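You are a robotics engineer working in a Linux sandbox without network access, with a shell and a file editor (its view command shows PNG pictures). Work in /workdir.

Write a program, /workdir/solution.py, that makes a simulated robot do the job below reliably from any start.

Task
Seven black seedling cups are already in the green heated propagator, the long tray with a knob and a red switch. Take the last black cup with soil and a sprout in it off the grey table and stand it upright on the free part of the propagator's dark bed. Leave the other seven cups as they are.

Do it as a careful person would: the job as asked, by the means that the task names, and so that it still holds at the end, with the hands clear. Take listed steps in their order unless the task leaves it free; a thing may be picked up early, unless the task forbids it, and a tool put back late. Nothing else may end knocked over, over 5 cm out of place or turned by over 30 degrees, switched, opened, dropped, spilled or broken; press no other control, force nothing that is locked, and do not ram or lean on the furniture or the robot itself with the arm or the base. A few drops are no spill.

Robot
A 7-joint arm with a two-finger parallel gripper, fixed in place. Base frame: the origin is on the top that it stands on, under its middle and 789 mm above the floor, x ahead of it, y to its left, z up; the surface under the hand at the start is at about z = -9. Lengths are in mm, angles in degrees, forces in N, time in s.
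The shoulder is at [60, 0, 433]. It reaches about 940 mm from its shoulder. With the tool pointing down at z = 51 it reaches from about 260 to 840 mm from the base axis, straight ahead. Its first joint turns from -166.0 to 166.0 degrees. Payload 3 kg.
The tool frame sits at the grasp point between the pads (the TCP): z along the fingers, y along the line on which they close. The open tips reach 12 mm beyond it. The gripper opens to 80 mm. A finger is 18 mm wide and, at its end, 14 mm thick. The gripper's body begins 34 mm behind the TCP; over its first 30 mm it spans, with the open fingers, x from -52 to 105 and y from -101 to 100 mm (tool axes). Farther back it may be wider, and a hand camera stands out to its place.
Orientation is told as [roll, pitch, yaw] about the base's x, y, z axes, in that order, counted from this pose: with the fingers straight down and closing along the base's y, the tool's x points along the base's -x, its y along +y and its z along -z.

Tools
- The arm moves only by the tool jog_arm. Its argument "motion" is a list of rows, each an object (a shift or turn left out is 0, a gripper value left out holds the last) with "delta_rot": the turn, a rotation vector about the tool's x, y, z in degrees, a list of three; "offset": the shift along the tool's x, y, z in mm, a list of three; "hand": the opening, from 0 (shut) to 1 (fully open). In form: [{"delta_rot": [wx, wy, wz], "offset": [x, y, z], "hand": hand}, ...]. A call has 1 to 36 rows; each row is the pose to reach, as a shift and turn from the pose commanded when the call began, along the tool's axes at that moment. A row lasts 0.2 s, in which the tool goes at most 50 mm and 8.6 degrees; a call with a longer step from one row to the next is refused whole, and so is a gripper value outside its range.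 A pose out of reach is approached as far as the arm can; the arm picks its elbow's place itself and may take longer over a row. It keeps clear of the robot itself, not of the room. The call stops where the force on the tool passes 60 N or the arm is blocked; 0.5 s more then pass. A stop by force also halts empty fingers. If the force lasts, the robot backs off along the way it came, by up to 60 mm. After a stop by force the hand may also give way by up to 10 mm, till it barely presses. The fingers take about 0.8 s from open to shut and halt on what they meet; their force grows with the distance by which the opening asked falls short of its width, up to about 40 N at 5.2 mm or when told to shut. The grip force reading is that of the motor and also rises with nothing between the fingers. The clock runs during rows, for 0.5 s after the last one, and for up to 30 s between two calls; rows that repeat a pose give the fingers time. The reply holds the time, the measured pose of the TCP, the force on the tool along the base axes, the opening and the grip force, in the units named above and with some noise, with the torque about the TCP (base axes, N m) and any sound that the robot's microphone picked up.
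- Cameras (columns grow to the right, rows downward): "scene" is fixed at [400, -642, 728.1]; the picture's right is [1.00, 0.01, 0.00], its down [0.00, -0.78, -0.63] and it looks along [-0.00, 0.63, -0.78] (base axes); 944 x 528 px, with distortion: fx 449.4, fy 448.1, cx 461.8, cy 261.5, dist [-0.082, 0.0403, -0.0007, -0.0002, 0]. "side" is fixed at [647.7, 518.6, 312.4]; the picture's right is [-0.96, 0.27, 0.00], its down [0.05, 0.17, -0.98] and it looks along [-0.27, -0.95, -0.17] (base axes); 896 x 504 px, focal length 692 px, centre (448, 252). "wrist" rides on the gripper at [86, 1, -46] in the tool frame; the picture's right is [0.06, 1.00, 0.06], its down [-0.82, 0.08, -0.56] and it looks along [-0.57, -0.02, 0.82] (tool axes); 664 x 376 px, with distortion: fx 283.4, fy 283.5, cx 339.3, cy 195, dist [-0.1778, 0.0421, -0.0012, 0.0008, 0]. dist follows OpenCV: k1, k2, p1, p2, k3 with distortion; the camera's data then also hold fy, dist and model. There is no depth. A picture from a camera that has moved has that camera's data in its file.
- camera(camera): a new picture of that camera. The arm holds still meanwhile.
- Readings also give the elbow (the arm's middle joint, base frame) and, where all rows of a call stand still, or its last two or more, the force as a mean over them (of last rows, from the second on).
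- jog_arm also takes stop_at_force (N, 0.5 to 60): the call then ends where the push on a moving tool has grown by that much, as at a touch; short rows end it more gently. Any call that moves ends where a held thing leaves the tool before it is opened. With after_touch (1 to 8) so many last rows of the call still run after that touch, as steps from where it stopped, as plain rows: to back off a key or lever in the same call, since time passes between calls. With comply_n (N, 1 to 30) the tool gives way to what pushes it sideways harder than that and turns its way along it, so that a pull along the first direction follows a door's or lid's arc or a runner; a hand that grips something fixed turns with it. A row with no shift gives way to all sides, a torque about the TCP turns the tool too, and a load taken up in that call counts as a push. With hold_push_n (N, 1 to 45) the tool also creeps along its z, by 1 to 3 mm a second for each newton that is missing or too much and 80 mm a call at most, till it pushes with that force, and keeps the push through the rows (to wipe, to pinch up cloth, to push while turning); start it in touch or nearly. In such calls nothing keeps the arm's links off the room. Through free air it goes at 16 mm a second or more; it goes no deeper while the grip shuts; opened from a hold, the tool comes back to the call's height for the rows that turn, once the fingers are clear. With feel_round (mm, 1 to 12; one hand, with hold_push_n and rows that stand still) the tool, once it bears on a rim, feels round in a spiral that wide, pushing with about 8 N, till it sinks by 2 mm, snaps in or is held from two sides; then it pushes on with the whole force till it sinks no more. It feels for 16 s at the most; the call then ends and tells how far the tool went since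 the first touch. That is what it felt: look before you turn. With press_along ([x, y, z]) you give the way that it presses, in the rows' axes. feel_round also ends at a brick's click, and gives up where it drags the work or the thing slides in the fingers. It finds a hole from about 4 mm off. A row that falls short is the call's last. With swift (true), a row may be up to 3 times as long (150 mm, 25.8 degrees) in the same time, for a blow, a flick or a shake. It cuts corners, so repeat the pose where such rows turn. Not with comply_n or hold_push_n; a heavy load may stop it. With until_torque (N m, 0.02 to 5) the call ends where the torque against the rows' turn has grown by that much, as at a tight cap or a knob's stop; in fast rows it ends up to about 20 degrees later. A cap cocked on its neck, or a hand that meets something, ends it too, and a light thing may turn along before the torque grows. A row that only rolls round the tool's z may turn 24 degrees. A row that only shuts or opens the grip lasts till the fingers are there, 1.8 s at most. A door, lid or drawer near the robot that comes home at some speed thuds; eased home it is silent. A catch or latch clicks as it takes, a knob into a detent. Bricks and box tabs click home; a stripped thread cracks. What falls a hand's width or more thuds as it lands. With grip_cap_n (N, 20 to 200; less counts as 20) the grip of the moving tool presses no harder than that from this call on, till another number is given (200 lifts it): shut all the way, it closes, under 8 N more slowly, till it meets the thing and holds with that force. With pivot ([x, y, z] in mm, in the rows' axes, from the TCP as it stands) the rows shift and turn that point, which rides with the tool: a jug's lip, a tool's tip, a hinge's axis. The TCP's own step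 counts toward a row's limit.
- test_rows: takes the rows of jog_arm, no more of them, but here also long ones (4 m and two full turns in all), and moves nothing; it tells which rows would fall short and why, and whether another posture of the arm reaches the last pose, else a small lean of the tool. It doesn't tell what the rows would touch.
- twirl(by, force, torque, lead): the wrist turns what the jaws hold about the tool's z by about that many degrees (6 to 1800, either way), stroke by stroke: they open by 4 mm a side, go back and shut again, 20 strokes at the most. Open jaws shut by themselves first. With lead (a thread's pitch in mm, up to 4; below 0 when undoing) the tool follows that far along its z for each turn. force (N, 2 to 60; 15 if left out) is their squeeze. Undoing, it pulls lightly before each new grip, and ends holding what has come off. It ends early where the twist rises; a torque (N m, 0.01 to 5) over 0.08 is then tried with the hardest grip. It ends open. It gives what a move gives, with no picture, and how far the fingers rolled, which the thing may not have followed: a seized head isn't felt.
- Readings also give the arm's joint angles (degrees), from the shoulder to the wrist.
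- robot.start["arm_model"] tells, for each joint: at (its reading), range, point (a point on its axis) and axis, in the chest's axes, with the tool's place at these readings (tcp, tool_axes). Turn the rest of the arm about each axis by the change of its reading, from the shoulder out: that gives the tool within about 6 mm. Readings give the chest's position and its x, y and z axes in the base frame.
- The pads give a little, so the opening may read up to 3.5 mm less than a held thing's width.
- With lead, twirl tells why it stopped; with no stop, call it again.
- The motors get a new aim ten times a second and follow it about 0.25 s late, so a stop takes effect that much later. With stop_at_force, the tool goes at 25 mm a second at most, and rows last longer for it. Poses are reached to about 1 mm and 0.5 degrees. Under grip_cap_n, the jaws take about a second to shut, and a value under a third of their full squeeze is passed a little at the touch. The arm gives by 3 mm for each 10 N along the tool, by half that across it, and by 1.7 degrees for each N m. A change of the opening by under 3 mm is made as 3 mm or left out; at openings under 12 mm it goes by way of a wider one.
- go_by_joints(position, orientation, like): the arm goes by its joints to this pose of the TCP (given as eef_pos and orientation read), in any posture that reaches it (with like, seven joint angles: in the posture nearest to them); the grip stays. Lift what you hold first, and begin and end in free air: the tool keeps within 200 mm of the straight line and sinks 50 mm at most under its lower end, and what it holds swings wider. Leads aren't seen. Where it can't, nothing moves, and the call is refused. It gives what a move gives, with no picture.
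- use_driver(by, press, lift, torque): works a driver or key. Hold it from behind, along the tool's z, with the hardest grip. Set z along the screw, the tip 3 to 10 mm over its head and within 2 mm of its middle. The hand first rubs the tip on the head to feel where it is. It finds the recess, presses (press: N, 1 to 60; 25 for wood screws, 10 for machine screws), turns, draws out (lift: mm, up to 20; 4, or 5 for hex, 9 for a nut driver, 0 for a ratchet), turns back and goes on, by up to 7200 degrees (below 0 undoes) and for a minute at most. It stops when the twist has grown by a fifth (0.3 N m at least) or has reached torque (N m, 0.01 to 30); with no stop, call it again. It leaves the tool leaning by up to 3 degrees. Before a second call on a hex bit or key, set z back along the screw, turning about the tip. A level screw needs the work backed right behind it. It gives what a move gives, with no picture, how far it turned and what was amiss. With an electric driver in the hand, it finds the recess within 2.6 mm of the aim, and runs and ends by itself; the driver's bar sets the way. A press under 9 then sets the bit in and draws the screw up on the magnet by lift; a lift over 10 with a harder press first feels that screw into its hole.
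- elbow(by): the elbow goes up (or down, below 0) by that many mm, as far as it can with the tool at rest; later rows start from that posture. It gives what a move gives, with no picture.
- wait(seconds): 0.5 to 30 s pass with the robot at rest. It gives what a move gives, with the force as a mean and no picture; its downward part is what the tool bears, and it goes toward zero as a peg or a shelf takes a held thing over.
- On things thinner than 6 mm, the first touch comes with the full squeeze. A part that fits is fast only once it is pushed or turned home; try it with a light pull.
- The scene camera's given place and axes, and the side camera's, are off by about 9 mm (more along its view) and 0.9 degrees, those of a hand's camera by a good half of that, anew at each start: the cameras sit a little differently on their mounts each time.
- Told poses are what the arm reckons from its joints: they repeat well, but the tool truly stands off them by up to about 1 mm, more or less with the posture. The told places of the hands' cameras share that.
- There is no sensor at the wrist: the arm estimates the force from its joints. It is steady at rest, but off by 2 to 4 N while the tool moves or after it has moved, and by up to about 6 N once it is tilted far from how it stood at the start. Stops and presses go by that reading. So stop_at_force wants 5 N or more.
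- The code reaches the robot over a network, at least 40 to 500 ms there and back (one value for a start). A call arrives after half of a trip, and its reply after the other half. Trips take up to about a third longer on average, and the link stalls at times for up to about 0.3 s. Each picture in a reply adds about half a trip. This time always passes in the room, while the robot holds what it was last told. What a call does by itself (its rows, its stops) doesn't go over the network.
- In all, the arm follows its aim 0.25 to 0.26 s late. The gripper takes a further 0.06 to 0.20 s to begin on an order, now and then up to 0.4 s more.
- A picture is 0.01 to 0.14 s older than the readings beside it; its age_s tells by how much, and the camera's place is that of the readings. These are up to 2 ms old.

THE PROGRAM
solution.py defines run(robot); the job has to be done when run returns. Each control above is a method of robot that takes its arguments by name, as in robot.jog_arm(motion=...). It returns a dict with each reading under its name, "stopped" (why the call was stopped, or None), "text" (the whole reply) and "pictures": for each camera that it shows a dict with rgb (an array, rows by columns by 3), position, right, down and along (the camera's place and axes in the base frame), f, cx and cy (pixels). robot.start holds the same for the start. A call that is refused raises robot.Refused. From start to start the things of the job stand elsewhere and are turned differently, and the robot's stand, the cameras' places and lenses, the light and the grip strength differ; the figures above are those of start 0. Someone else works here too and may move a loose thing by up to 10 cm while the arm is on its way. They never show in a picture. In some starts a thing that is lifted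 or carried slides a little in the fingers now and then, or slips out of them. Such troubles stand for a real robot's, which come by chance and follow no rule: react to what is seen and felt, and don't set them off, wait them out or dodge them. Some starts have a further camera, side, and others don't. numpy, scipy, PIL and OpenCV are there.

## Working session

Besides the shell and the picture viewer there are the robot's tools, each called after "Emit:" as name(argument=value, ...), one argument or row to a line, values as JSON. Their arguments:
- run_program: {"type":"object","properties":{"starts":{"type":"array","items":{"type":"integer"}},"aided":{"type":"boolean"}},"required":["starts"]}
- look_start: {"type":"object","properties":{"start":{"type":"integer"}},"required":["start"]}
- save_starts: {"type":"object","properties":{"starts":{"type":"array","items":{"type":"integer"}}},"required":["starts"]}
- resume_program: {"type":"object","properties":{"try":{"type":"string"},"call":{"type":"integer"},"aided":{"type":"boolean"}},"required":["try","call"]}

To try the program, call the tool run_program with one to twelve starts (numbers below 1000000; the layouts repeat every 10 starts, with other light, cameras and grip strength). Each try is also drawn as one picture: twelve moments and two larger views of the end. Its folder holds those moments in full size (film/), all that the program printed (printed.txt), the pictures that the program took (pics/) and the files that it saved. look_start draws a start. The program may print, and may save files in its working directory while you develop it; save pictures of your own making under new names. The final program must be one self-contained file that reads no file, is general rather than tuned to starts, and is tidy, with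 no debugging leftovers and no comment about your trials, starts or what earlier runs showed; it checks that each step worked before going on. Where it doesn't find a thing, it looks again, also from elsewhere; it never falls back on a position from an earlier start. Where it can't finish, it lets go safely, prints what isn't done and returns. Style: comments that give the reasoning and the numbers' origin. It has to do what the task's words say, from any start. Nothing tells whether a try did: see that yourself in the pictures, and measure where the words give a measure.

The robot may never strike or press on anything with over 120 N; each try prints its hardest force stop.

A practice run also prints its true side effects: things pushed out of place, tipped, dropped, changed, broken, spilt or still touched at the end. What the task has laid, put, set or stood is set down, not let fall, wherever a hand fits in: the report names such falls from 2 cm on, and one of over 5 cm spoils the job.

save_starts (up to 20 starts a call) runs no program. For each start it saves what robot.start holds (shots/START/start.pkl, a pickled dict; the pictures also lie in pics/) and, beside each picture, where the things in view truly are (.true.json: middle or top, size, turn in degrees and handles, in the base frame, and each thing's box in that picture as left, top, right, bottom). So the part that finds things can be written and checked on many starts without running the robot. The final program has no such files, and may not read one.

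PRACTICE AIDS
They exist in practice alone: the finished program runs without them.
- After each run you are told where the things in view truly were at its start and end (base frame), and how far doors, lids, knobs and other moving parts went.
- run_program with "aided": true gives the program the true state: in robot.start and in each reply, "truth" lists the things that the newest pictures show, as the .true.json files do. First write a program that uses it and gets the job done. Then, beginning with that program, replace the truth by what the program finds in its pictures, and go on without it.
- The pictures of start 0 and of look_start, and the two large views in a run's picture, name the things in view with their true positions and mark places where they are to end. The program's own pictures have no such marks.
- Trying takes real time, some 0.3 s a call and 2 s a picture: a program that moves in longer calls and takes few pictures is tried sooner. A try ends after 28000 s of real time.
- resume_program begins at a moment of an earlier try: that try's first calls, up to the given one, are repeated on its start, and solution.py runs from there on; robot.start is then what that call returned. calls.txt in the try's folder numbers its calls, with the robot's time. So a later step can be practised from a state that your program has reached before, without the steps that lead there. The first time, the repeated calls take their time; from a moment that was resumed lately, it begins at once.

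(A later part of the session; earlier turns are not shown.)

Emit:
run_program(
  starts=[139,147,145],
  aided=true,
)

```text
start 139: the program ran to its end; ended at 468 s after 284 calls; force stops 0; side effects: cup tipped; spilled 9 ml or g; something was spilt; picture: runs/017_start139/film.png
truly, at the start (base frame, mm): dark sprout seedling cup middle [477.0, 36.0, 8.0], turned -155.0 degrees; propagator bed top [831.0, 481.0, 16.0], turned -134.0 degrees; seed packet middle [534.0, 129.0, -3.0], its own corners [[550.0, 191.0, -5.0], [474.0, 153.0, -4.0], [519.0, 69.0, -1.0], [596.0, 98.0, -1.0]], 100% lying open; damp paper round middle [602.0, -227.0, -2.0], its own corners [[601.0, -190.0, -2.0], [564.0, -228.0, -2.0], [603.0, -265.0, -2.0], [640.0, -227.0, -2.0]], 100% lying open; petri dish middle [602.0, -227.0, 1.0], turned -134.0 degrees; lettuce drawer middle [798.0, -176.0, 87.0], slid to 0.0 (shut 0.0, open 83.0); pen pot middle [717.0, -262.0, 39.0], turned -175.0 degrees; radish drawer middle [865.0, -106.0, 87.0], slid to 0.0 (shut 0.0, open 83.0); basil drawer middle [798.0, -176.0, 22.0], slid to 0.0 (shut 0.0, open 83.0); sprouts plant label middle [487.0, -297.0, -6.0], turned -136.0 degrees; seed chest middle [868.0, -109.0, 62.0], turned -134.0 degrees; kale plant label middle [502.0, -320.0, -6.0], turned -135.0 degrees; leek drawer middle [865.0, -106.0, 22.0], slid to 0.0 (shut 0.0, open 83.0); damp paper towel middle [282.0, -146.0, -6.0], its own corners [[277.0, -68.0, -6.0], [200.0, -169.0, -5.0], [283.0, -228.0, -5.0], [362.0, -124.0, -6.0]], 100% lying open; leek plant label middle [517.0, -343.0, -6.0], turned -134.0 degrees; cabbage drawer middle [933.0, -35.0, 87.0], slid to 0.0 (shut 0.0, open 83.0)
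truly, at the end (base frame, mm): dark sprout seedling cup middle [319.0, -122.0, 19.0], turned -157.0 degrees; propagator bed top [831.0, 481.0, 16.0], turned -134.0 degrees; damp paper towel middle [273.0, -148.0, -6.0], its own corners [[262.0, -70.0, -6.0], [194.0, -178.0, -6.0], [281.0, -229.0, -6.0], [351.0, -118.0, -6.0]], 100% lying open; tweezers middle [353.0, -334.0, -2.0], turned 4.0 degrees; tweezer arm middle [362.0, -345.0, -2.0], turned to -0.0 degrees (shut 0.0, open 8.0); sprouts plant label middle [487.0, -297.0, -6.0], turned -136.0 degrees; kale plant label middle [502.0, -320.0, -6.0], turned -135.0 degrees; soil tub middle [205.0, -346.0, 31.0], turned -112.0 degrees; leek plant label middle [517.0, -343.0, -6.0], turned -134.0 degrees; damp paper round middle [602.0, -227.0, -2.0], its own corners [[601.0, -190.0, -2.0], [564.0, -228.0, -2.0], [603.0, -265.0, -2.0], [640.0, -227.0, -2.0]], 100% lying open; petri dish middle [602.0, -227.0, 1.0], turned -134.0 degrees; portion cup middle [99.0, -176.0, 8.0], turned -154.0 degrees; portion cup middle [111.0, -272.0, 8.0], turned -54.0 degrees; dibber middle [507.0, -404.0, 1.0], turned -64.0 degrees; pencil middle [587.0, -385.0, -2.0], turned -135.0 degrees; teaspoon middle [114.0, -404.0, 1.0], turned -37.0 degrees
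truly, parts that move: lettuce drawer slides from 0 (shut) to 83 (open) mm: 0 at the start, 0 to 0 on the way, 0 at the end; radish drawer slides from 0 (shut) to 83 (open) mm: 0 at the start, 0 to 0 on the way, 0 at the end; basil drawer slides from 0 (shut) to 83 (open) mm: 0 at the start, 0 to 0 on the way, 0 at the end; leek drawer slides from 0 (shut) to 83 (open) mm: 0 at the start, 0 to 0 on the way, 0 at the end; cabbage drawer slides from 0 (shut) to 83 (open) mm: 0 at the start, 0 to 0 on the way, 0 at the end; propagator switch turns from -12 (shut) to 12 (open) degrees: -12 at the start, -12 to -12 on the way, -12 at the end; thermostat dial turns from 0 (shut) to 270 (open) degrees: 0 at the start, 0 to 0 on the way, 0 at the end; desk fan vanes turns from 0 (shut) to 180 (open) degrees: 0 at the start, 0 to 0 on the way, 0 at the end
SHIFT look 2 [427. -24.  23.]
SHIFT look 4 [412. -34.  23.]
cup [413.5 -33.8   7.7] 1.015 0 0
SHIFT take 1 [352. -84.  23.]
take False None [414. -34.  71.]
cup [353.8 -83.5   7.6] 1.004 0 0
SHIFT centred 1 [ 312. -119.   23.]
take False None [355. -84.  16.]
Not done: the cup isn't known to stand on the propagator's bed, as no upright cup with soil was found on the table.

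start 147: the program ran to its end; ended at 223 s after 151 calls; force stops 0; side effects: none; picture: runs/017_start147/film.png
truly, at the start (base frame, mm): dark sprout seedling cup middle [236.0, 357.0, 10.0], turned -60.0 degrees; propagator bed top [512.0, -345.0, 18.0], turned 133.0 degrees; jar lid middle [438.0, 31.0, 90.0], turned 121.0 degrees; pea seed jar middle [438.0, 31.0, 45.0], turned 121.0 degrees; propagator switch middle [432.0, -147.0, 49.0], turned to -12.0 degrees (shut -12.0, open 12.0); pen pot middle [298.0, 208.0, 43.0], turned 126.0 degrees; thermostat dial middle [386.0, -190.0, 53.0], turned to 0.0 degrees (shut 0.0, open 270.0)
truly, at the end (base frame, mm): dark sprout seedling cup middle [260.0, 316.0, 10.0], turned -66.0 degrees; propagator bed top [512.0, -345.0, 18.0], turned 133.0 degrees; pen pot middle [298.0, 208.0, 43.0], turned 126.0 degrees; jar lid middle [438.0, 31.0, 90.0], turned 121.0 degrees; pea seed jar middle [438.0, 31.0, 45.0], turned 121.0 degrees; seed packet middle [180.0, -26.0, -1.0], its own corners [[241.0, -46.0, -3.0], [208.0, 32.0, -2.0], [121.0, -8.0, 1.0], [145.0, -87.0, 1.0]], 100% lying open; damp paper towel middle [-79.0, 243.0, -4.0], its own corners [[0.0, 242.0, -4.0], [-96.0, 326.0, -3.0], [-160.0, 248.0, -3.0], [-62.0, 162.0, -4.0]], 100% lying open; portion cup middle [-98.0, 431.0, 10.0], turned 177.0 degrees
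truly, parts that move: propagator switch turns from -12 (shut) to 12 (open) degrees: -12 at the start, -12 to -12 on the way, -12 at the end; thermostat dial turns from 0 (shut) to 270 (open) degrees: 0 at the start, 0 to 0 on the way, 0 at the end; desk fan vanes turns from 0 (shut) to 180 (open) degrees: 0 at the start, 0 to 0 on the way, 0 at the end
SHIFT look 5 [241. 362.  25.]
cup [237.8 361.    1.2] 1.005 0 0
SHIFT take 1 [259. 314.  25.]
take False None [237. 362.  65.]
cup [260.  316.    9.5] 0.998 0 8
take False None [260. 317.  73.]
cup [259.8 316.1   9.5] 0.995 15 4
take False None [260. 316.  73.]
cup [259.8 316.    8.9] 0.999 15 4
take False None [260. 316.  73.]
cup [260.  316.1   9.4] 0.997 15 2
take False None [260. 316.  74.]
cup [259.8 316.2   9.3] 1.003 15 3
take False None [260. 316.  73.]
Not done: the cup isn't known to stand on the propagator's bed, as the cup couldn't be brought to the bed.

start 145: the program ran to its end; ended at 249 s after 131 calls; force stops 0; side effects: none; picture: runs/017_start145/film.png
truly, at the start (base frame, mm): dark sprout seedling cup middle [393.0, 223.0, 13.0], turned 12.0 degrees; propagator bed top [832.0, 522.0, 20.0], turned -132.0 degrees; lettuce drawer middle [761.0, -82.0, 92.0], slid to 0.0 (shut 0.0, open 83.0); damp paper round middle [625.0, -194.0, 3.0], its own corners [[623.0, -156.0, 3.0], [587.0, -196.0, 3.0], [627.0, -231.0, 3.0], [663.0, -192.0, 3.0]], 100% lying open; petri dish middle [625.0, -194.0, 5.0], turned -132.0 degrees; basil drawer middle [761.0, -82.0, 27.0], slid to 0.0 (shut 0.0, open 83.0); sprouts plant label middle [512.0, -267.0, -1.0], turned -134.0 degrees; tweezer arm middle [390.0, -209.0, 3.0], turned to -0.0 degrees (shut 0.0, open 8.0); seed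 packet middle [546.0, 160.0, 2.0], its own corners [[560.0, 223.0, 0.0], [485.0, 183.0, 0.0], [533.0, 100.0, 4.0], [609.0, 132.0, 4.0]], 100% lying open; kale plant label middle [528.0, -289.0, -1.0], turned -133.0 degrees; radish drawer middle [848.0, -38.0, 92.0], slid to 0.0 (shut 0.0, open 83.0); tweezers middle [380.0, -218.0, 3.0], turned 93.0 degrees; lab beaker middle [737.0, 130.0, 46.0], turned 89.0 degrees; leek plant label middle [544.0, -312.0, -1.0], turned -132.0 degrees; seed chest middle [850.0, -41.0, 67.0], turned -153.0 degrees; damp paper towel middle [302.0, -123.0, -1.0], its own corners [[296.0, -44.0, -1.0], [221.0, -148.0, -1.0], [306.0, -204.0, -1.0], [382.0, -98.0, -1.0]], 100% lying open
truly, at the end (base frame, mm): dark sprout seedling cup middle [749.0, 466.0, 35.0], turned -3.0 degrees; propagator bed top [832.0, 522.0, 20.0], turned -132.0 degrees; thermostat dial middle [689.0, 381.0, 55.0], turned to 0.0 degrees (shut 0.0, open 270.0); propagator switch middle [642.0, 423.0, 52.0], turned to -12.0 degrees (shut -12.0, open 12.0); heated propagator middle [805.0, 492.0, 25.0], turned -132.0 degrees; seedling cup middle [856.0, 466.0, 35.0], turned -132.0 degrees; seedling cup middle [839.0, 529.0, 35.0], turned -132.0 degrees; seedling cup middle [818.0, 588.0, 35.0], turned -132.0 degrees; jar lid middle [580.0, 697.0, 92.0], turned -95.0 degrees; seedling cup middle [900.0, 515.0, 35.0], turned -132.0 degrees; seedling cup middle [882.0, 577.0, 35.0], turned -132.0 degrees; desk fan vanes middle [980.0, 190.0, 189.0], turned to 0.0 degrees (shut 0.0, open 180.0); lab beaker middle [737.0, 130.0, 46.0], turned 89.0 degrees; seedling cup middle [861.0, 636.0, 35.0], turned -132.0 degrees; bean seed jar middle [580.0, 697.0, 47.0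], turned -95.0 degrees; seedling cup middle [943.0, 563.0, 35.0], turned -132.0 degrees
truly, parts that move: lettuce drawer slides from 0 (shut) to 83 (open) mm: 0 at the start, 0 to 0 on the way, 0 at the end; basil drawer slides from 0 (shut) to 83 (open) mm: 0 at the start, 0 to 0 on the way, 0 at the end; tweezer arm turns from 0 (shut) to 8 (open) degrees: -0 at the start, -0 to -0 on the way, -0 at the end; radish drawer slides from 0 (shut) to 83 (open) mm: 0 at the start, 0 to 0 on the way, 0 at the end; thermostat dial turns from 0 (shut) to 270 (open) degrees: 0 at the start, 0 to 0 on the way, 0 at the end; propagator switch turns from -12 (shut) to 12 (open) degrees: -12 at the start, -12 to -12 on the way, -12 at the end; desk fan vanes turns from 0 (shut) to 180 (open) degrees: 0 at the start, 0 to 0 on the way, 0 at the end; propagator pointer turns from -125 (shut) to 125 (open) degrees: 0 at the start, 0 to 0 on the way, 0 at the end
cup [393.4 222.4  12. ] 0.996 0 0
SHIFT take 1 [383. 288.  27.]
take False None [393. 223.  75.]
cup [384.2 287.7  11.2] 0.988 -60 0
SHIFT take 2 [389. 288.  27.]
take False None [385. 287.  74.]
cup [389.4 287.9  11.9] 0.994 -60 1
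SHIFT centred 1 [405. 298.  27.]
take False stopped [389. 290.  40.]
cup [404.6 298.   11.2] 0.989 195 1
take True None [405. 299.  19.]
58.8 16.5 [ -10.   57.   35.  126. -156.   18.  -75.]
down False -1.7 832 [ 96. -24.]
end 8 [[749. 465.  49.]]
The cup stands on the propagator's bed.
```

```bash
cd /workdir && wc -l main.py && sed -n 1,420p main.py
```

```text
903 main.py
"""Stand the last seedling cup on the free part of the propagator's bed.

The fixed cameras only say where to look; all measures come from the hand camera.
1. Find the green tray and fit its outline.
2. Find the black cup that holds soil, and triangulate it from several sides. That also
   gives the table's height and the error of the hand camera's mount.
3. Find the cups in the tray and choose the roomiest free spot within reach.
4. Take the cup lightly across its rim. The hand leans about the line on which the fingers
   close, as the bed may lie beyond the reach of an upright hand; it keeps that lean and
   turns only about the vertical while it carries, so the cup stays level.
5. Set the cup down by touch, let go, and see that it stands there.

Lengths are in mm, angles in degrees, forces in N.
"""
import copy
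from collections import namedtuple

import cv2
import numpy as np
from scipy import ndimage
from scipy.optimize import least_squares
from scipy.spatial import cKDTree
from scipy.spatial.transform import Rotation

UP = np.array([0.0, 0.0, 1.0])

# The robot, from its description and from side views of it.
SHOULDER = np.array([60.0, 0.0, 0.0])       # foot of the first joint's axis
TOOL_DOWN = np.diag([-1.0, 1.0, -1.0])      # the tool's axes at orientation 0, 0, 0
FULL_OPENING = 80.0
HAND_BOXES = [((-22, -101, -105), (22, 101, -34)),    # body, in tool axes
              ((-52, -20, -92), (-22, 20, -54)),      # box on its back
              ((72, -18, -78), (108, 18, -40)),       # camera
              ((-9, -54, -34), (9, -40, 12)),         # open fingers
              ((-9, 40, -34), (9, 54, 12))]
STAND_PLATE = ((-210, -150, 100), (150, 220, 100))    # the plate under the arm, in base axes
INNER_RADIUS = 310.0    # paths keep this far from the shoulder's axis, clear of that plate

# Nominal shapes. Their places, heights and scales are measured anew in each run.
TABLE_GUESS = -5.0      # the robot stands on the table, give or take a centimetre
CUP_RADIUS, CUP_HEIGHT = 31.0, 29.0
CUP_RINGS = np.array([[29.8, 0.0], [30.5, -1.0], [20.0, -29.0]])    # outline: radius, z from top
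BED_HEIGHT, RIM_HEIGHT, LIP_HEIGHT = 22.0, 43.0, 54.0       # over the table
# Tray axes: origin in the bed's middle, x towards the controls. Boxes are x0, x1, half width.
TRAY_BODY, TRAY_LIPS = (-156, 238, 108), (-132, 132, 109)
TRAY_MOUTH, TRAY_BED = (-148, 148, 99), (-143, 143, 95)
TRAY_KNOB, KNOB_RADIUS = np.array([200.0, -12.0]), 18.0    # the highest part of the tray
CUPS_IN_TRAY = 7
TALL = 137.0            # the seed chest; jars, beakers and pots are up to 10 cm high
LOOK_HEIGHT = 330.0     # the fingers pass over the fan (29 cm), the tallest thing there

# (red - blue) / (red + green + blue): black plastic is under 0.05, soil 0.10 to 0.19,
# and brown paper over 0.24.
SOIL_BROWN = (0.06, 0.22)

GRIP_DEPTH = 6.0        # TCP under the rim: the rim lies on the pads, the hand clears the tray
SQUEEZE = 6.0           # asking this much under the cup's width gives 10 to 15 N
TOUCH_FORCE = 6.0       # just over the error of the force reading on a moving arm
GUARD_FORCE = 9.0       # ends a descent that should meet nothing
OVERTRAVEL = 7.0        # how far past the measured bed to feel for it: twice that measure's error

# A pose of the hand. At turn 0 its camera is on the shoulder's side, at 180 on the far side;
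# lean raises the camera's side. Joint 7 allows turns from about -110 to 200.
Pose = namedtuple("Pose", "point turn lean")
Cup = namedtuple("Cup", "top size")


class Unfinished(Exception):
    """The job can't be brought to its end; the text says why."""


# ---------------------------------------------------------------- geometry

def heading(degrees):
    a = np.radians(degrees)
    return np.stack([np.cos(a), np.sin(a), np.zeros_like(a)], -1)


def polar(point):
    """Radius and bearing of a point about the shoulder's axis."""
    x, y = (point - SHOULDER)[..., :2].T
    return np.hypot(x, y), np.degrees(np.arctan2(y, x))


def from_polar(radius, bearing, z):
    return SHOULDER + radius * heading(bearing) + z * UP


def at_z(point, z):
    return np.array([point[0], point[1], z])


def apart(a, b):
    """Level distance."""
    return np.linalg.norm(np.asarray(a)[..., :2] - np.asarray(b)[..., :2], axis=-1)


def square(half, step):
    """A level grid about the origin: rows go along y, columns along x."""
    x, y = np.meshgrid(*[np.arange(-half, half + step / 2, step)] * 2)
    return np.stack([x, y, np.zeros_like(x)], -1)


def box_points(low, high):
    """Points that fill a box, 10 mm apart at most."""
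    spans = [np.linspace(a, b, int(np.ceil((b - a) / 10)) + 1) for a, b in zip(low, high)]
    return np.stack(np.meshgrid(*spans), -1).reshape(-1, 3)


def tool_axes(pose):
    angles = [0, pose.lean, polar(pose.point)[1] + pose.turn]
    return Rotation.from_euler("xyz", angles, degrees=True).as_matrix() @ TOOL_DOWN


def path(start, goal, step, turn_step=7.0):
    """Evenly spaced poses on the straight line, bent out where it passes near the robot."""
    (r0, bearing0), (r1, bearing1) = polar(start.point), polar(goal.point)
    corners = [start.point, goal.point]
    if abs(bearing1 - bearing0) > 120:      # a line this wide might pass behind the robot
        corners.insert(1, from_polar(INNER_RADIUS, (bearing0 + bearing1) / 2,
                                     (start.point[2] + goal.point[2]) / 2))
    line = np.concatenate([np.linspace(a, b, 100) for a, b in zip(corners, corners[1:])])
    radius, bearing = polar(line)
    line += np.maximum(min(INNER_RADIUS, r0, r1) - radius, 0)[:, None] * heading(bearing)
    gone = np.r_[0, np.cumsum(np.linalg.norm(np.diff(line, axis=0), axis=1) + 1e-9)]
    count = int(np.ceil(gone[-1] / step))
    while True:
        poses = [Pose(np.array([np.interp(t * gone[-1], gone, c) for c in line.T]),
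                      start.turn + t * (goal.turn - start.turn),
                      start.lean + t * (goal.lean - start.lean))
                 for t in np.linspace(0, 1, count + 1)]
        turns = Rotation.from_matrix([tool_axes(p) for p in poses])
        if np.degrees((turns[:-1].inv() * turns[1:]).magnitude().max()) <= turn_step:
            return poses[1:]
        count += 1


# ---------------------------------------------------------------- pictures

class View:
    """A picture with its colour cast removed, and the camera that took it."""

    def __init__(self, picture):
        rgb = picture["rgb"].astype(np.float32)
        level = rgb.mean(2)
        # The brighter half of any picture here is mostly grey: table, walls and robot.
        lit = (level > np.percentile(level, 55)) & (rgb.max(2) < 250)
        if lit.sum() > 1000:
            rgb /= np.median(rgb[lit] / level[lit, None], axis=0)
        self.grey = rgb.mean(2)
        r, g, b = cv2.split(cv2.GaussianBlur(rgb, (0, 0), 1.2))
        total = r + g + b + 12      # the offset keeps the grain of black parts from counting
        self.brown = (r - b) / total
        # The tray's green leans to blue, unlike leaves and peas: its green exceeds its red
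        # by 0.10 to 0.15 of the total, that of the grey bed by 0.02.
        self.green = np.clip(((g - r) / total - 0.035) / 0.05, 0, 1) * (g > b) * (self.brown < 0.01)
        self.usable = np.ones(level.shape, bool)    # False where the hand is in the way
        self.position = np.array(picture["position"], float)
        self.axes = np.array([picture[k] for k in ("right", "down", "along")], float)
        self.focal = np.array([picture["f"], picture.get("fy", picture["f"])])
        self.centre = np.array([picture["cx"], picture["cy"]])
        self.dist = np.array(picture.get("dist", np.zeros(5)), float)

    def remounted(self, mount):
        """This view with its camera shifted by mount[:3] and turned by mount[3:], in its axes."""
        view = copy.copy(self)
        view.position = self.position + mount[:3] @ self.axes
        view.axes = Rotation.from_rotvec(mount[3:], degrees=True).as_matrix() @ self.axes
        return view

    def pixels(self):
        return np.dstack(np.indices(self.grey.shape)[::-1])

    def project(self, points):
        q = (np.asarray(points, float) - self.position) @ self.axes.T
        depth = np.maximum(q[..., 2], 1e-3)
        x, y = q[..., 0] / depth, q[..., 1] / depth
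        k1, k2, p1, p2, k3 = self.dist
        r2 = x * x + y * y
        radial = 1 + r2 * (k1 + r2 * (k2 + r2 * k3))
        bent = np.stack([x * radial + 2 * p1 * x * y + p2 * (r2 + 2 * x * x),
                         y * radial + 2 * p2 * x * y + p1 * (r2 + 2 * y * y)], -1)
        # The lens model doesn't hold far outside the picture.
        return np.where(r2[..., None] < 4, bent * self.focal + self.centre, -1e4)

    def rays(self, pixels):
        bent = (np.asarray(pixels, float) - self.centre) / self.focal
        flat = cv2.undistortPointsIter(bent.reshape(-1, 1, 2), np.eye(3), self.dist, None, None,
                                       (cv2.TERM_CRITERIA_COUNT, 20, 0))
        return flat.reshape(bent.shape) @ self.axes[:2] + self.axes[2]

    def at_height(self, rays, z):
        """Where rays from the camera meet the level z; rising rays end far away."""
        return self.position + rays * (z - self.position[2]) / np.minimum(rays[..., 2:], -1e-3)

    def sample(self, image, pixels):
        """Values of one of this view's images; NaN where the view shows nothing."""
        image = np.where(self.usable, image, np.nan).astype(np.float32)
        return ndimage.map_coordinates(image, [pixels[..., 1], pixels[..., 0]], order=1, cval=np.nan)

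    def at(self, image, points):
        return self.sample(image, self.project(points))


# ---------------------------------------------------------------- the cup on the table

def cup_outline(view, top):
    ring = heading(np.arange(0, 360, 6))
    points = np.concatenate([top + radius * ring + z * UP for radius, z in CUP_RINGS])
    return cv2.convexHull(view.project(points).astype(np.float32))[:, 0]


def holds_soil(view, top):
    brown = view.at(view.brown, top - 3 * UP + square(13, 1))
    return np.isfinite(brown).mean() > 0.3 and SOIL_BROWN[0] < np.nanmean(brown) < SOIL_BROWN[1]


def soil_cups(view, table):
    """Dark blobs with a standing cup's outline and soil in them: (match, top), best first."""
    found = []
    smooth = cv2.GaussianBlur(view.grey, (0, 0), 1.0)
    for level in np.geomspace(14, 120, 14):     # one of these parts the cup from its shadow
        dark = ((smooth < level) & view.usable).astype(np.uint8)
        for contour in cv2.findContours(dark, cv2.RETR_LIST, cv2.CHAIN_APPROX_SIMPLE)[0]:
            area = -cv2.contourArea(contour, oriented=True)     # below 0 for a hole
            if area < 80:
                continue
            hull = cv2.convexHull(contour).astype(np.float32)
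            m = cv2.moments(hull)
            ray = view.rays(np.array([m["m10"], m["m01"]]) / m["m00"])
            # The cup flares, so its outline's middle lies at about 0.7 of its height.
            top = view.at_height(ray, table + 0.7 * CUP_HEIGHT) + 0.3 * CUP_HEIGHT * UP
            outline = cup_outline(view, top)
            if len(outline) < 3 or polar(top)[0] > 950:
                continue
            shared = cv2.intersectConvexConvex(hull, outline)[0]
            match = shared / (m["m00"] + cv2.contourArea(outline) - shared) * area / m["m00"]
            if match > 0.65:
                found.append((match, top))
    cups = []
    for match, top in sorted(found, key=lambda f: -f[0]):
        if all(apart(top, other) > CUP_RADIUS for _, other in cups):
            cups.append((match, top))
    return [(match, top) for match, top in cups if holds_soil(view, top)]


def cup_edge(view, top):
    """Pixels on the cup's edge, sought within 4 mm of its expected outline."""
    outline = cup_outline(view, top).astype(float)
    tangent = np.roll(outline, -1, 0) - np.roll(outline, 1, 0)
    normal = tangent[:, ::-1] * [1, -1] / np.linalg.norm(tangent, axis=1, keepdims=True)
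    normal *= np.sign(np.sum(normal * (outline - outline.mean(0))))
    span = 2 + 4 * view.focal[0] / np.linalg.norm(top - view.position)
    steps = np.arange(-span, span, 0.25)
    pixels = outline[:, None] + steps[:, None] * normal[:, None]
    profiles = view.sample(cv2.GaussianBlur(view.grey, (0, 0), 0.7), pixels)
    whole = np.isfinite(profiles).all(1)
    rise = ndimage.gaussian_filter1d(profiles[whole], 2, axis=1, order=1, mode="nearest")
    rise -= np.maximum(np.median(rise, axis=1, keepdims=True), 0)   # a shadow's soft slope
    # The rim glints, so the edge is the outermost sharp rise, not always the strongest.
    peaks = ((rise == ndimage.maximum_filter1d(rise, 5, axis=1))
             & (rise > 0.4 * rise.max(1, keepdims=True)))
    return pixels[whole][np.arange(whole.sum()), (peaks * np.arange(len(steps))).argmax(1)]


def edge_misses(view, edge, cup):
    """By how much the ray of each edge pixel passes outside the cup."""
    rays = view.rays(edge)
    rings = cup.size * np.concatenate([CUP_RINGS[:1], np.linspace(*CUP_RINGS[1:], 12)])
    return np.min([apart(view.at_height(rays, cup.top[2] + z), cup.top) - radius
                   for radius, z in rings], axis=0)


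def triangulate(views, tops):
    """The cup and the camera's mount error that explain all views; None if they disagree."""
    edges = [cup_edge(view, top) for view, top in zip(views, tops)]
    if min(map(len, edges)) < 25:
        return None
    spread = np.array([3, 3, 4, 0.35, 0.35, 0.35])      # the mount's stated error, per axis

    def misses(x):
        return [edge_misses(v.remounted(x[4:]), e, Cup(x[:3], x[3])) for v, e in zip(views, edges)]

    # The pull of the mount towards its told place weighs as much as 20 edge points.
    x = least_squares(lambda x: np.concatenate(misses(x) + [0.3 * x[4:] / spread] * 20),
                      np.r_[np.mean(tops, 0), 1, np.zeros(6)],
                      loss="soft_l1", f_scale=0.4, x_scale="jac").x
    worst = max(np.median(np.abs(m)) for m in misses(x))
    if worst > 1.0 or abs(x[3] - 1) > 0.12 or np.abs(x[4:] / spread).max() > 5:
        return None
    return Cup(x[:3], x[3]), x[4:]


def centred_cup(view, cup):
    """The cup's place trimmed in a close view; None if it doesn't stand there any more."""
    edge = cup_edge(view, cup.top)
    if len(edge) < 20 or not holds_soil(view, cup.top):
        return None
    fit = least_squares(lambda d: edge_misses(view, edge, Cup(cup.top + np.r_[d, 0], cup.size)),
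                        np.zeros(2), loss="soft_l1", f_scale=0.4)
    if np.median(np.abs(fit.fun)) > 1.0 or np.hypot(*fit.x) > 3:
        return None
    return Cup(cup.top + np.r_[fit.x, 0], cup.size)


def obstacles(views, top, table):
    """Points in the air round the cup that are taken up by other things.

    Two views, laid flat on the table, agree on all that lies flat and differ on all that
    stands up. A point in the air is taken where both see it against such a difference.
    """
    half, step = 360, 2
    grid = at_z(top, table) + square(half, step)
    flats = [np.log(v.at(cv2.GaussianBlur(v.grey, (0, 0), 1.0), grid) + 15) for v in views]
    seen = np.isfinite(flats[0] + flats[1])
    a, b = (np.where(seen, flat, 0) for flat in flats)
    # Exposure, sheen and the arm's shadow differ smoothly between the views.
    a = a - ndimage.gaussian_filter(a - b, 10) / (ndimage.gaussian_filter(1.0 * seen, 10) + 1e-6)
    # A line in one view counts only if the other has none within 2 mm.
    change = np.max([np.maximum(p - ndimage.maximum_filter(q, 3), ndimage.minimum_filter(q, 3) - p)
                     for p, q in ((a, b), (b, a))], axis=0)
    raised = (change > 0.04) & ndimage.binary_erosion(seen, iterations=2)
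    raised = ndimage.binary_fill_holes(ndimage.gaussian_filter(1.0 * raised, 2) > 0.12)
    for view in views:      # the cup itself is no obstacle
        raised[apart(grid, view.at_height(top - view.position, table)) < CUP_RADIUS + 20] = False
    things = []
    for height in (20, 45, 70, 95):
        points = at_z(top, table + height) + square(200, 4)
        cells = [(v.at_height(points - v.position, table) - top + half) / step for v in views]
        taken = np.all([ndimage.map_coordinates(raised, [c[..., 1], c[..., 0]], order=0)
                        for c in cells], axis=0)
        things.append(points[ndimage.binary_opening(taken, iterations=2)])      # without specks
    return np.concatenate(things)


def crowding(pose, things):
    """How much the things intrude on a 25 mm margin round the hand."""
    hand = np.concatenate([box_points(*box) for box in HAND_BOXES]) @ tool_axes(pose).T + pose.point
    return np.sum(np.maximum(1 - cKDTree(hand).query(things)[0] / 25, 0) ** 2)


# ---------------------------------------------------------------- the propagator

class Tray(namedtuple("Tray", "x y yaw size table")):
    def local(self, points):
        """Base points in the axes of the tray at its nominal size."""
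        axes = heading(np.array([self.yaw, self.yaw + 90]))[:, :2]
        return (points[..., :2] - [self.x, self.y]) @ axes.T / self.size

    def world(self, xy, height):
        axes = heading(np.array([self.yaw, self.yaw + 90]))
        return np.array([self.x, self.y, self.table]) + self.size * (np.asarray(xy) @ axes + height * UP)

    def depth_in(self, box, points):
        """How far points lie inside one of the tray's boxes (below 0: outside)."""
        x, y = np.moveaxis(self.local(points), -1, 0)
        return self.size * np.min([x - box[0], box[1] - x, box[2] - np.abs(y)], axis=0)

    @property
    def middle(self):
        return self.world([np.mean(TRAY_BODY[:2]), 0], RIM_HEIGHT)


def green_patches(view, table):
    """Patches of the tray's colour within reach: (area in mm2, place)."""
    mask = ndimage.binary_closing((view.green > 0.5) & view.usable, iterations=2)
    _, _, stats, middles = cv2.connectedComponentsWithStats(mask.astype(np.uint8))
    places = view.at_height(view.rays(np.nan_to_num(middles)), table + 0.7 * RIM_HEIGHT)
    areas = stats[:, cv2.CC_STAT_AREA] * ((places - view.position) @ view.axes[2] / view.focal[0]) ** 2
    return [(a, p) for a, p in zip(areas[1:], places[1:]) if a > 2500 and 200 < polar(p)[0] < 1200]


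def match_tray(view, near, table):
    """The tray's rough pose: the best match of its green frame, at any turn, round a place."""
    grid = at_z(near, table + RIM_HEIGHT) + square(550, 5)
    green = np.nan_to_num(view.at(view.green, grid) - 0.25)
    patch = square(280, 5)
    matches = []
    for yaw in range(0, 360, 4):
        tray = Tray(0, 0, yaw, 1, table)
        body = tray.depth_in(TRAY_BODY, patch)
        frame = (body > 0) & (tray.depth_in(TRAY_BED, patch) < 0)
        template = np.where(frame, 1, -0.5 * (body > -20)).astype(np.float32)
        _, score, _, (column, row) = cv2.minMaxLoc(cv2.matchTemplate(green, template, cv2.TM_CCORR))
        matches.append((score, *grid[row + len(patch) // 2, column + len(patch) // 2, :2], yaw))
    return Tray(*max(matches)[1:], 1.0, table)


def fit_tray(view, tray, scale=True):
    """Refine the pose so that the tray's walls cover the green pixels; None if they don't."""
    # Soil is left out, since the cups hide parts of the walls.
    chosen = (view.usable & (view.brown < 0.03))[::2, ::2]
    rays, green = view.rays(view.pixels()[::2, ::2])[chosen], view.green[::2, ::2][chosen]
    near = tray.depth_in(TRAY_BODY, view.at_height(rays, tray.table + RIM_HEIGHT)) > -60
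    rays, green = rays[near], green[near]
    if green.sum() < 200:
        return None
    free = 4 if scale else 3

    def drawn(x, blur):
        t = Tray(*x, *tray[free:])
        lip, rim, bed = (view.at_height(rays, t.table + t.size * z)
                         for z in (LIP_HEIGHT, RIM_HEIGHT, BED_HEIGHT))
        body = np.max([t.depth_in(TRAY_LIPS, lip), t.depth_in(TRAY_BODY, rim),
                       t.depth_in(TRAY_BODY, bed)], axis=0)
        well = np.minimum(t.depth_in(TRAY_MOUTH, rim), t.depth_in(TRAY_BED, bed))
        return 0.5 + 0.5 * np.tanh(np.minimum(body, -well) / blur)

    x = np.array(tray[:free], float)
    for blur in (8, 2.5):
        x = least_squares(lambda x: drawn(x, blur) - green, x, x_scale="jac", max_nfev=15).x
    model, seen = drawn(x, 1) > 0.5, green > 0.5
    fitted = Tray(*x, *tray[free:])
    # The dials and the switch take up a tenth or so of the frame.
    if (model & seen).sum() < 0.6 * (model | seen).sum() or abs(fitted.size - 1) > 0.15:
        return None
    return fitted


def share_in_view(view, tray):
```

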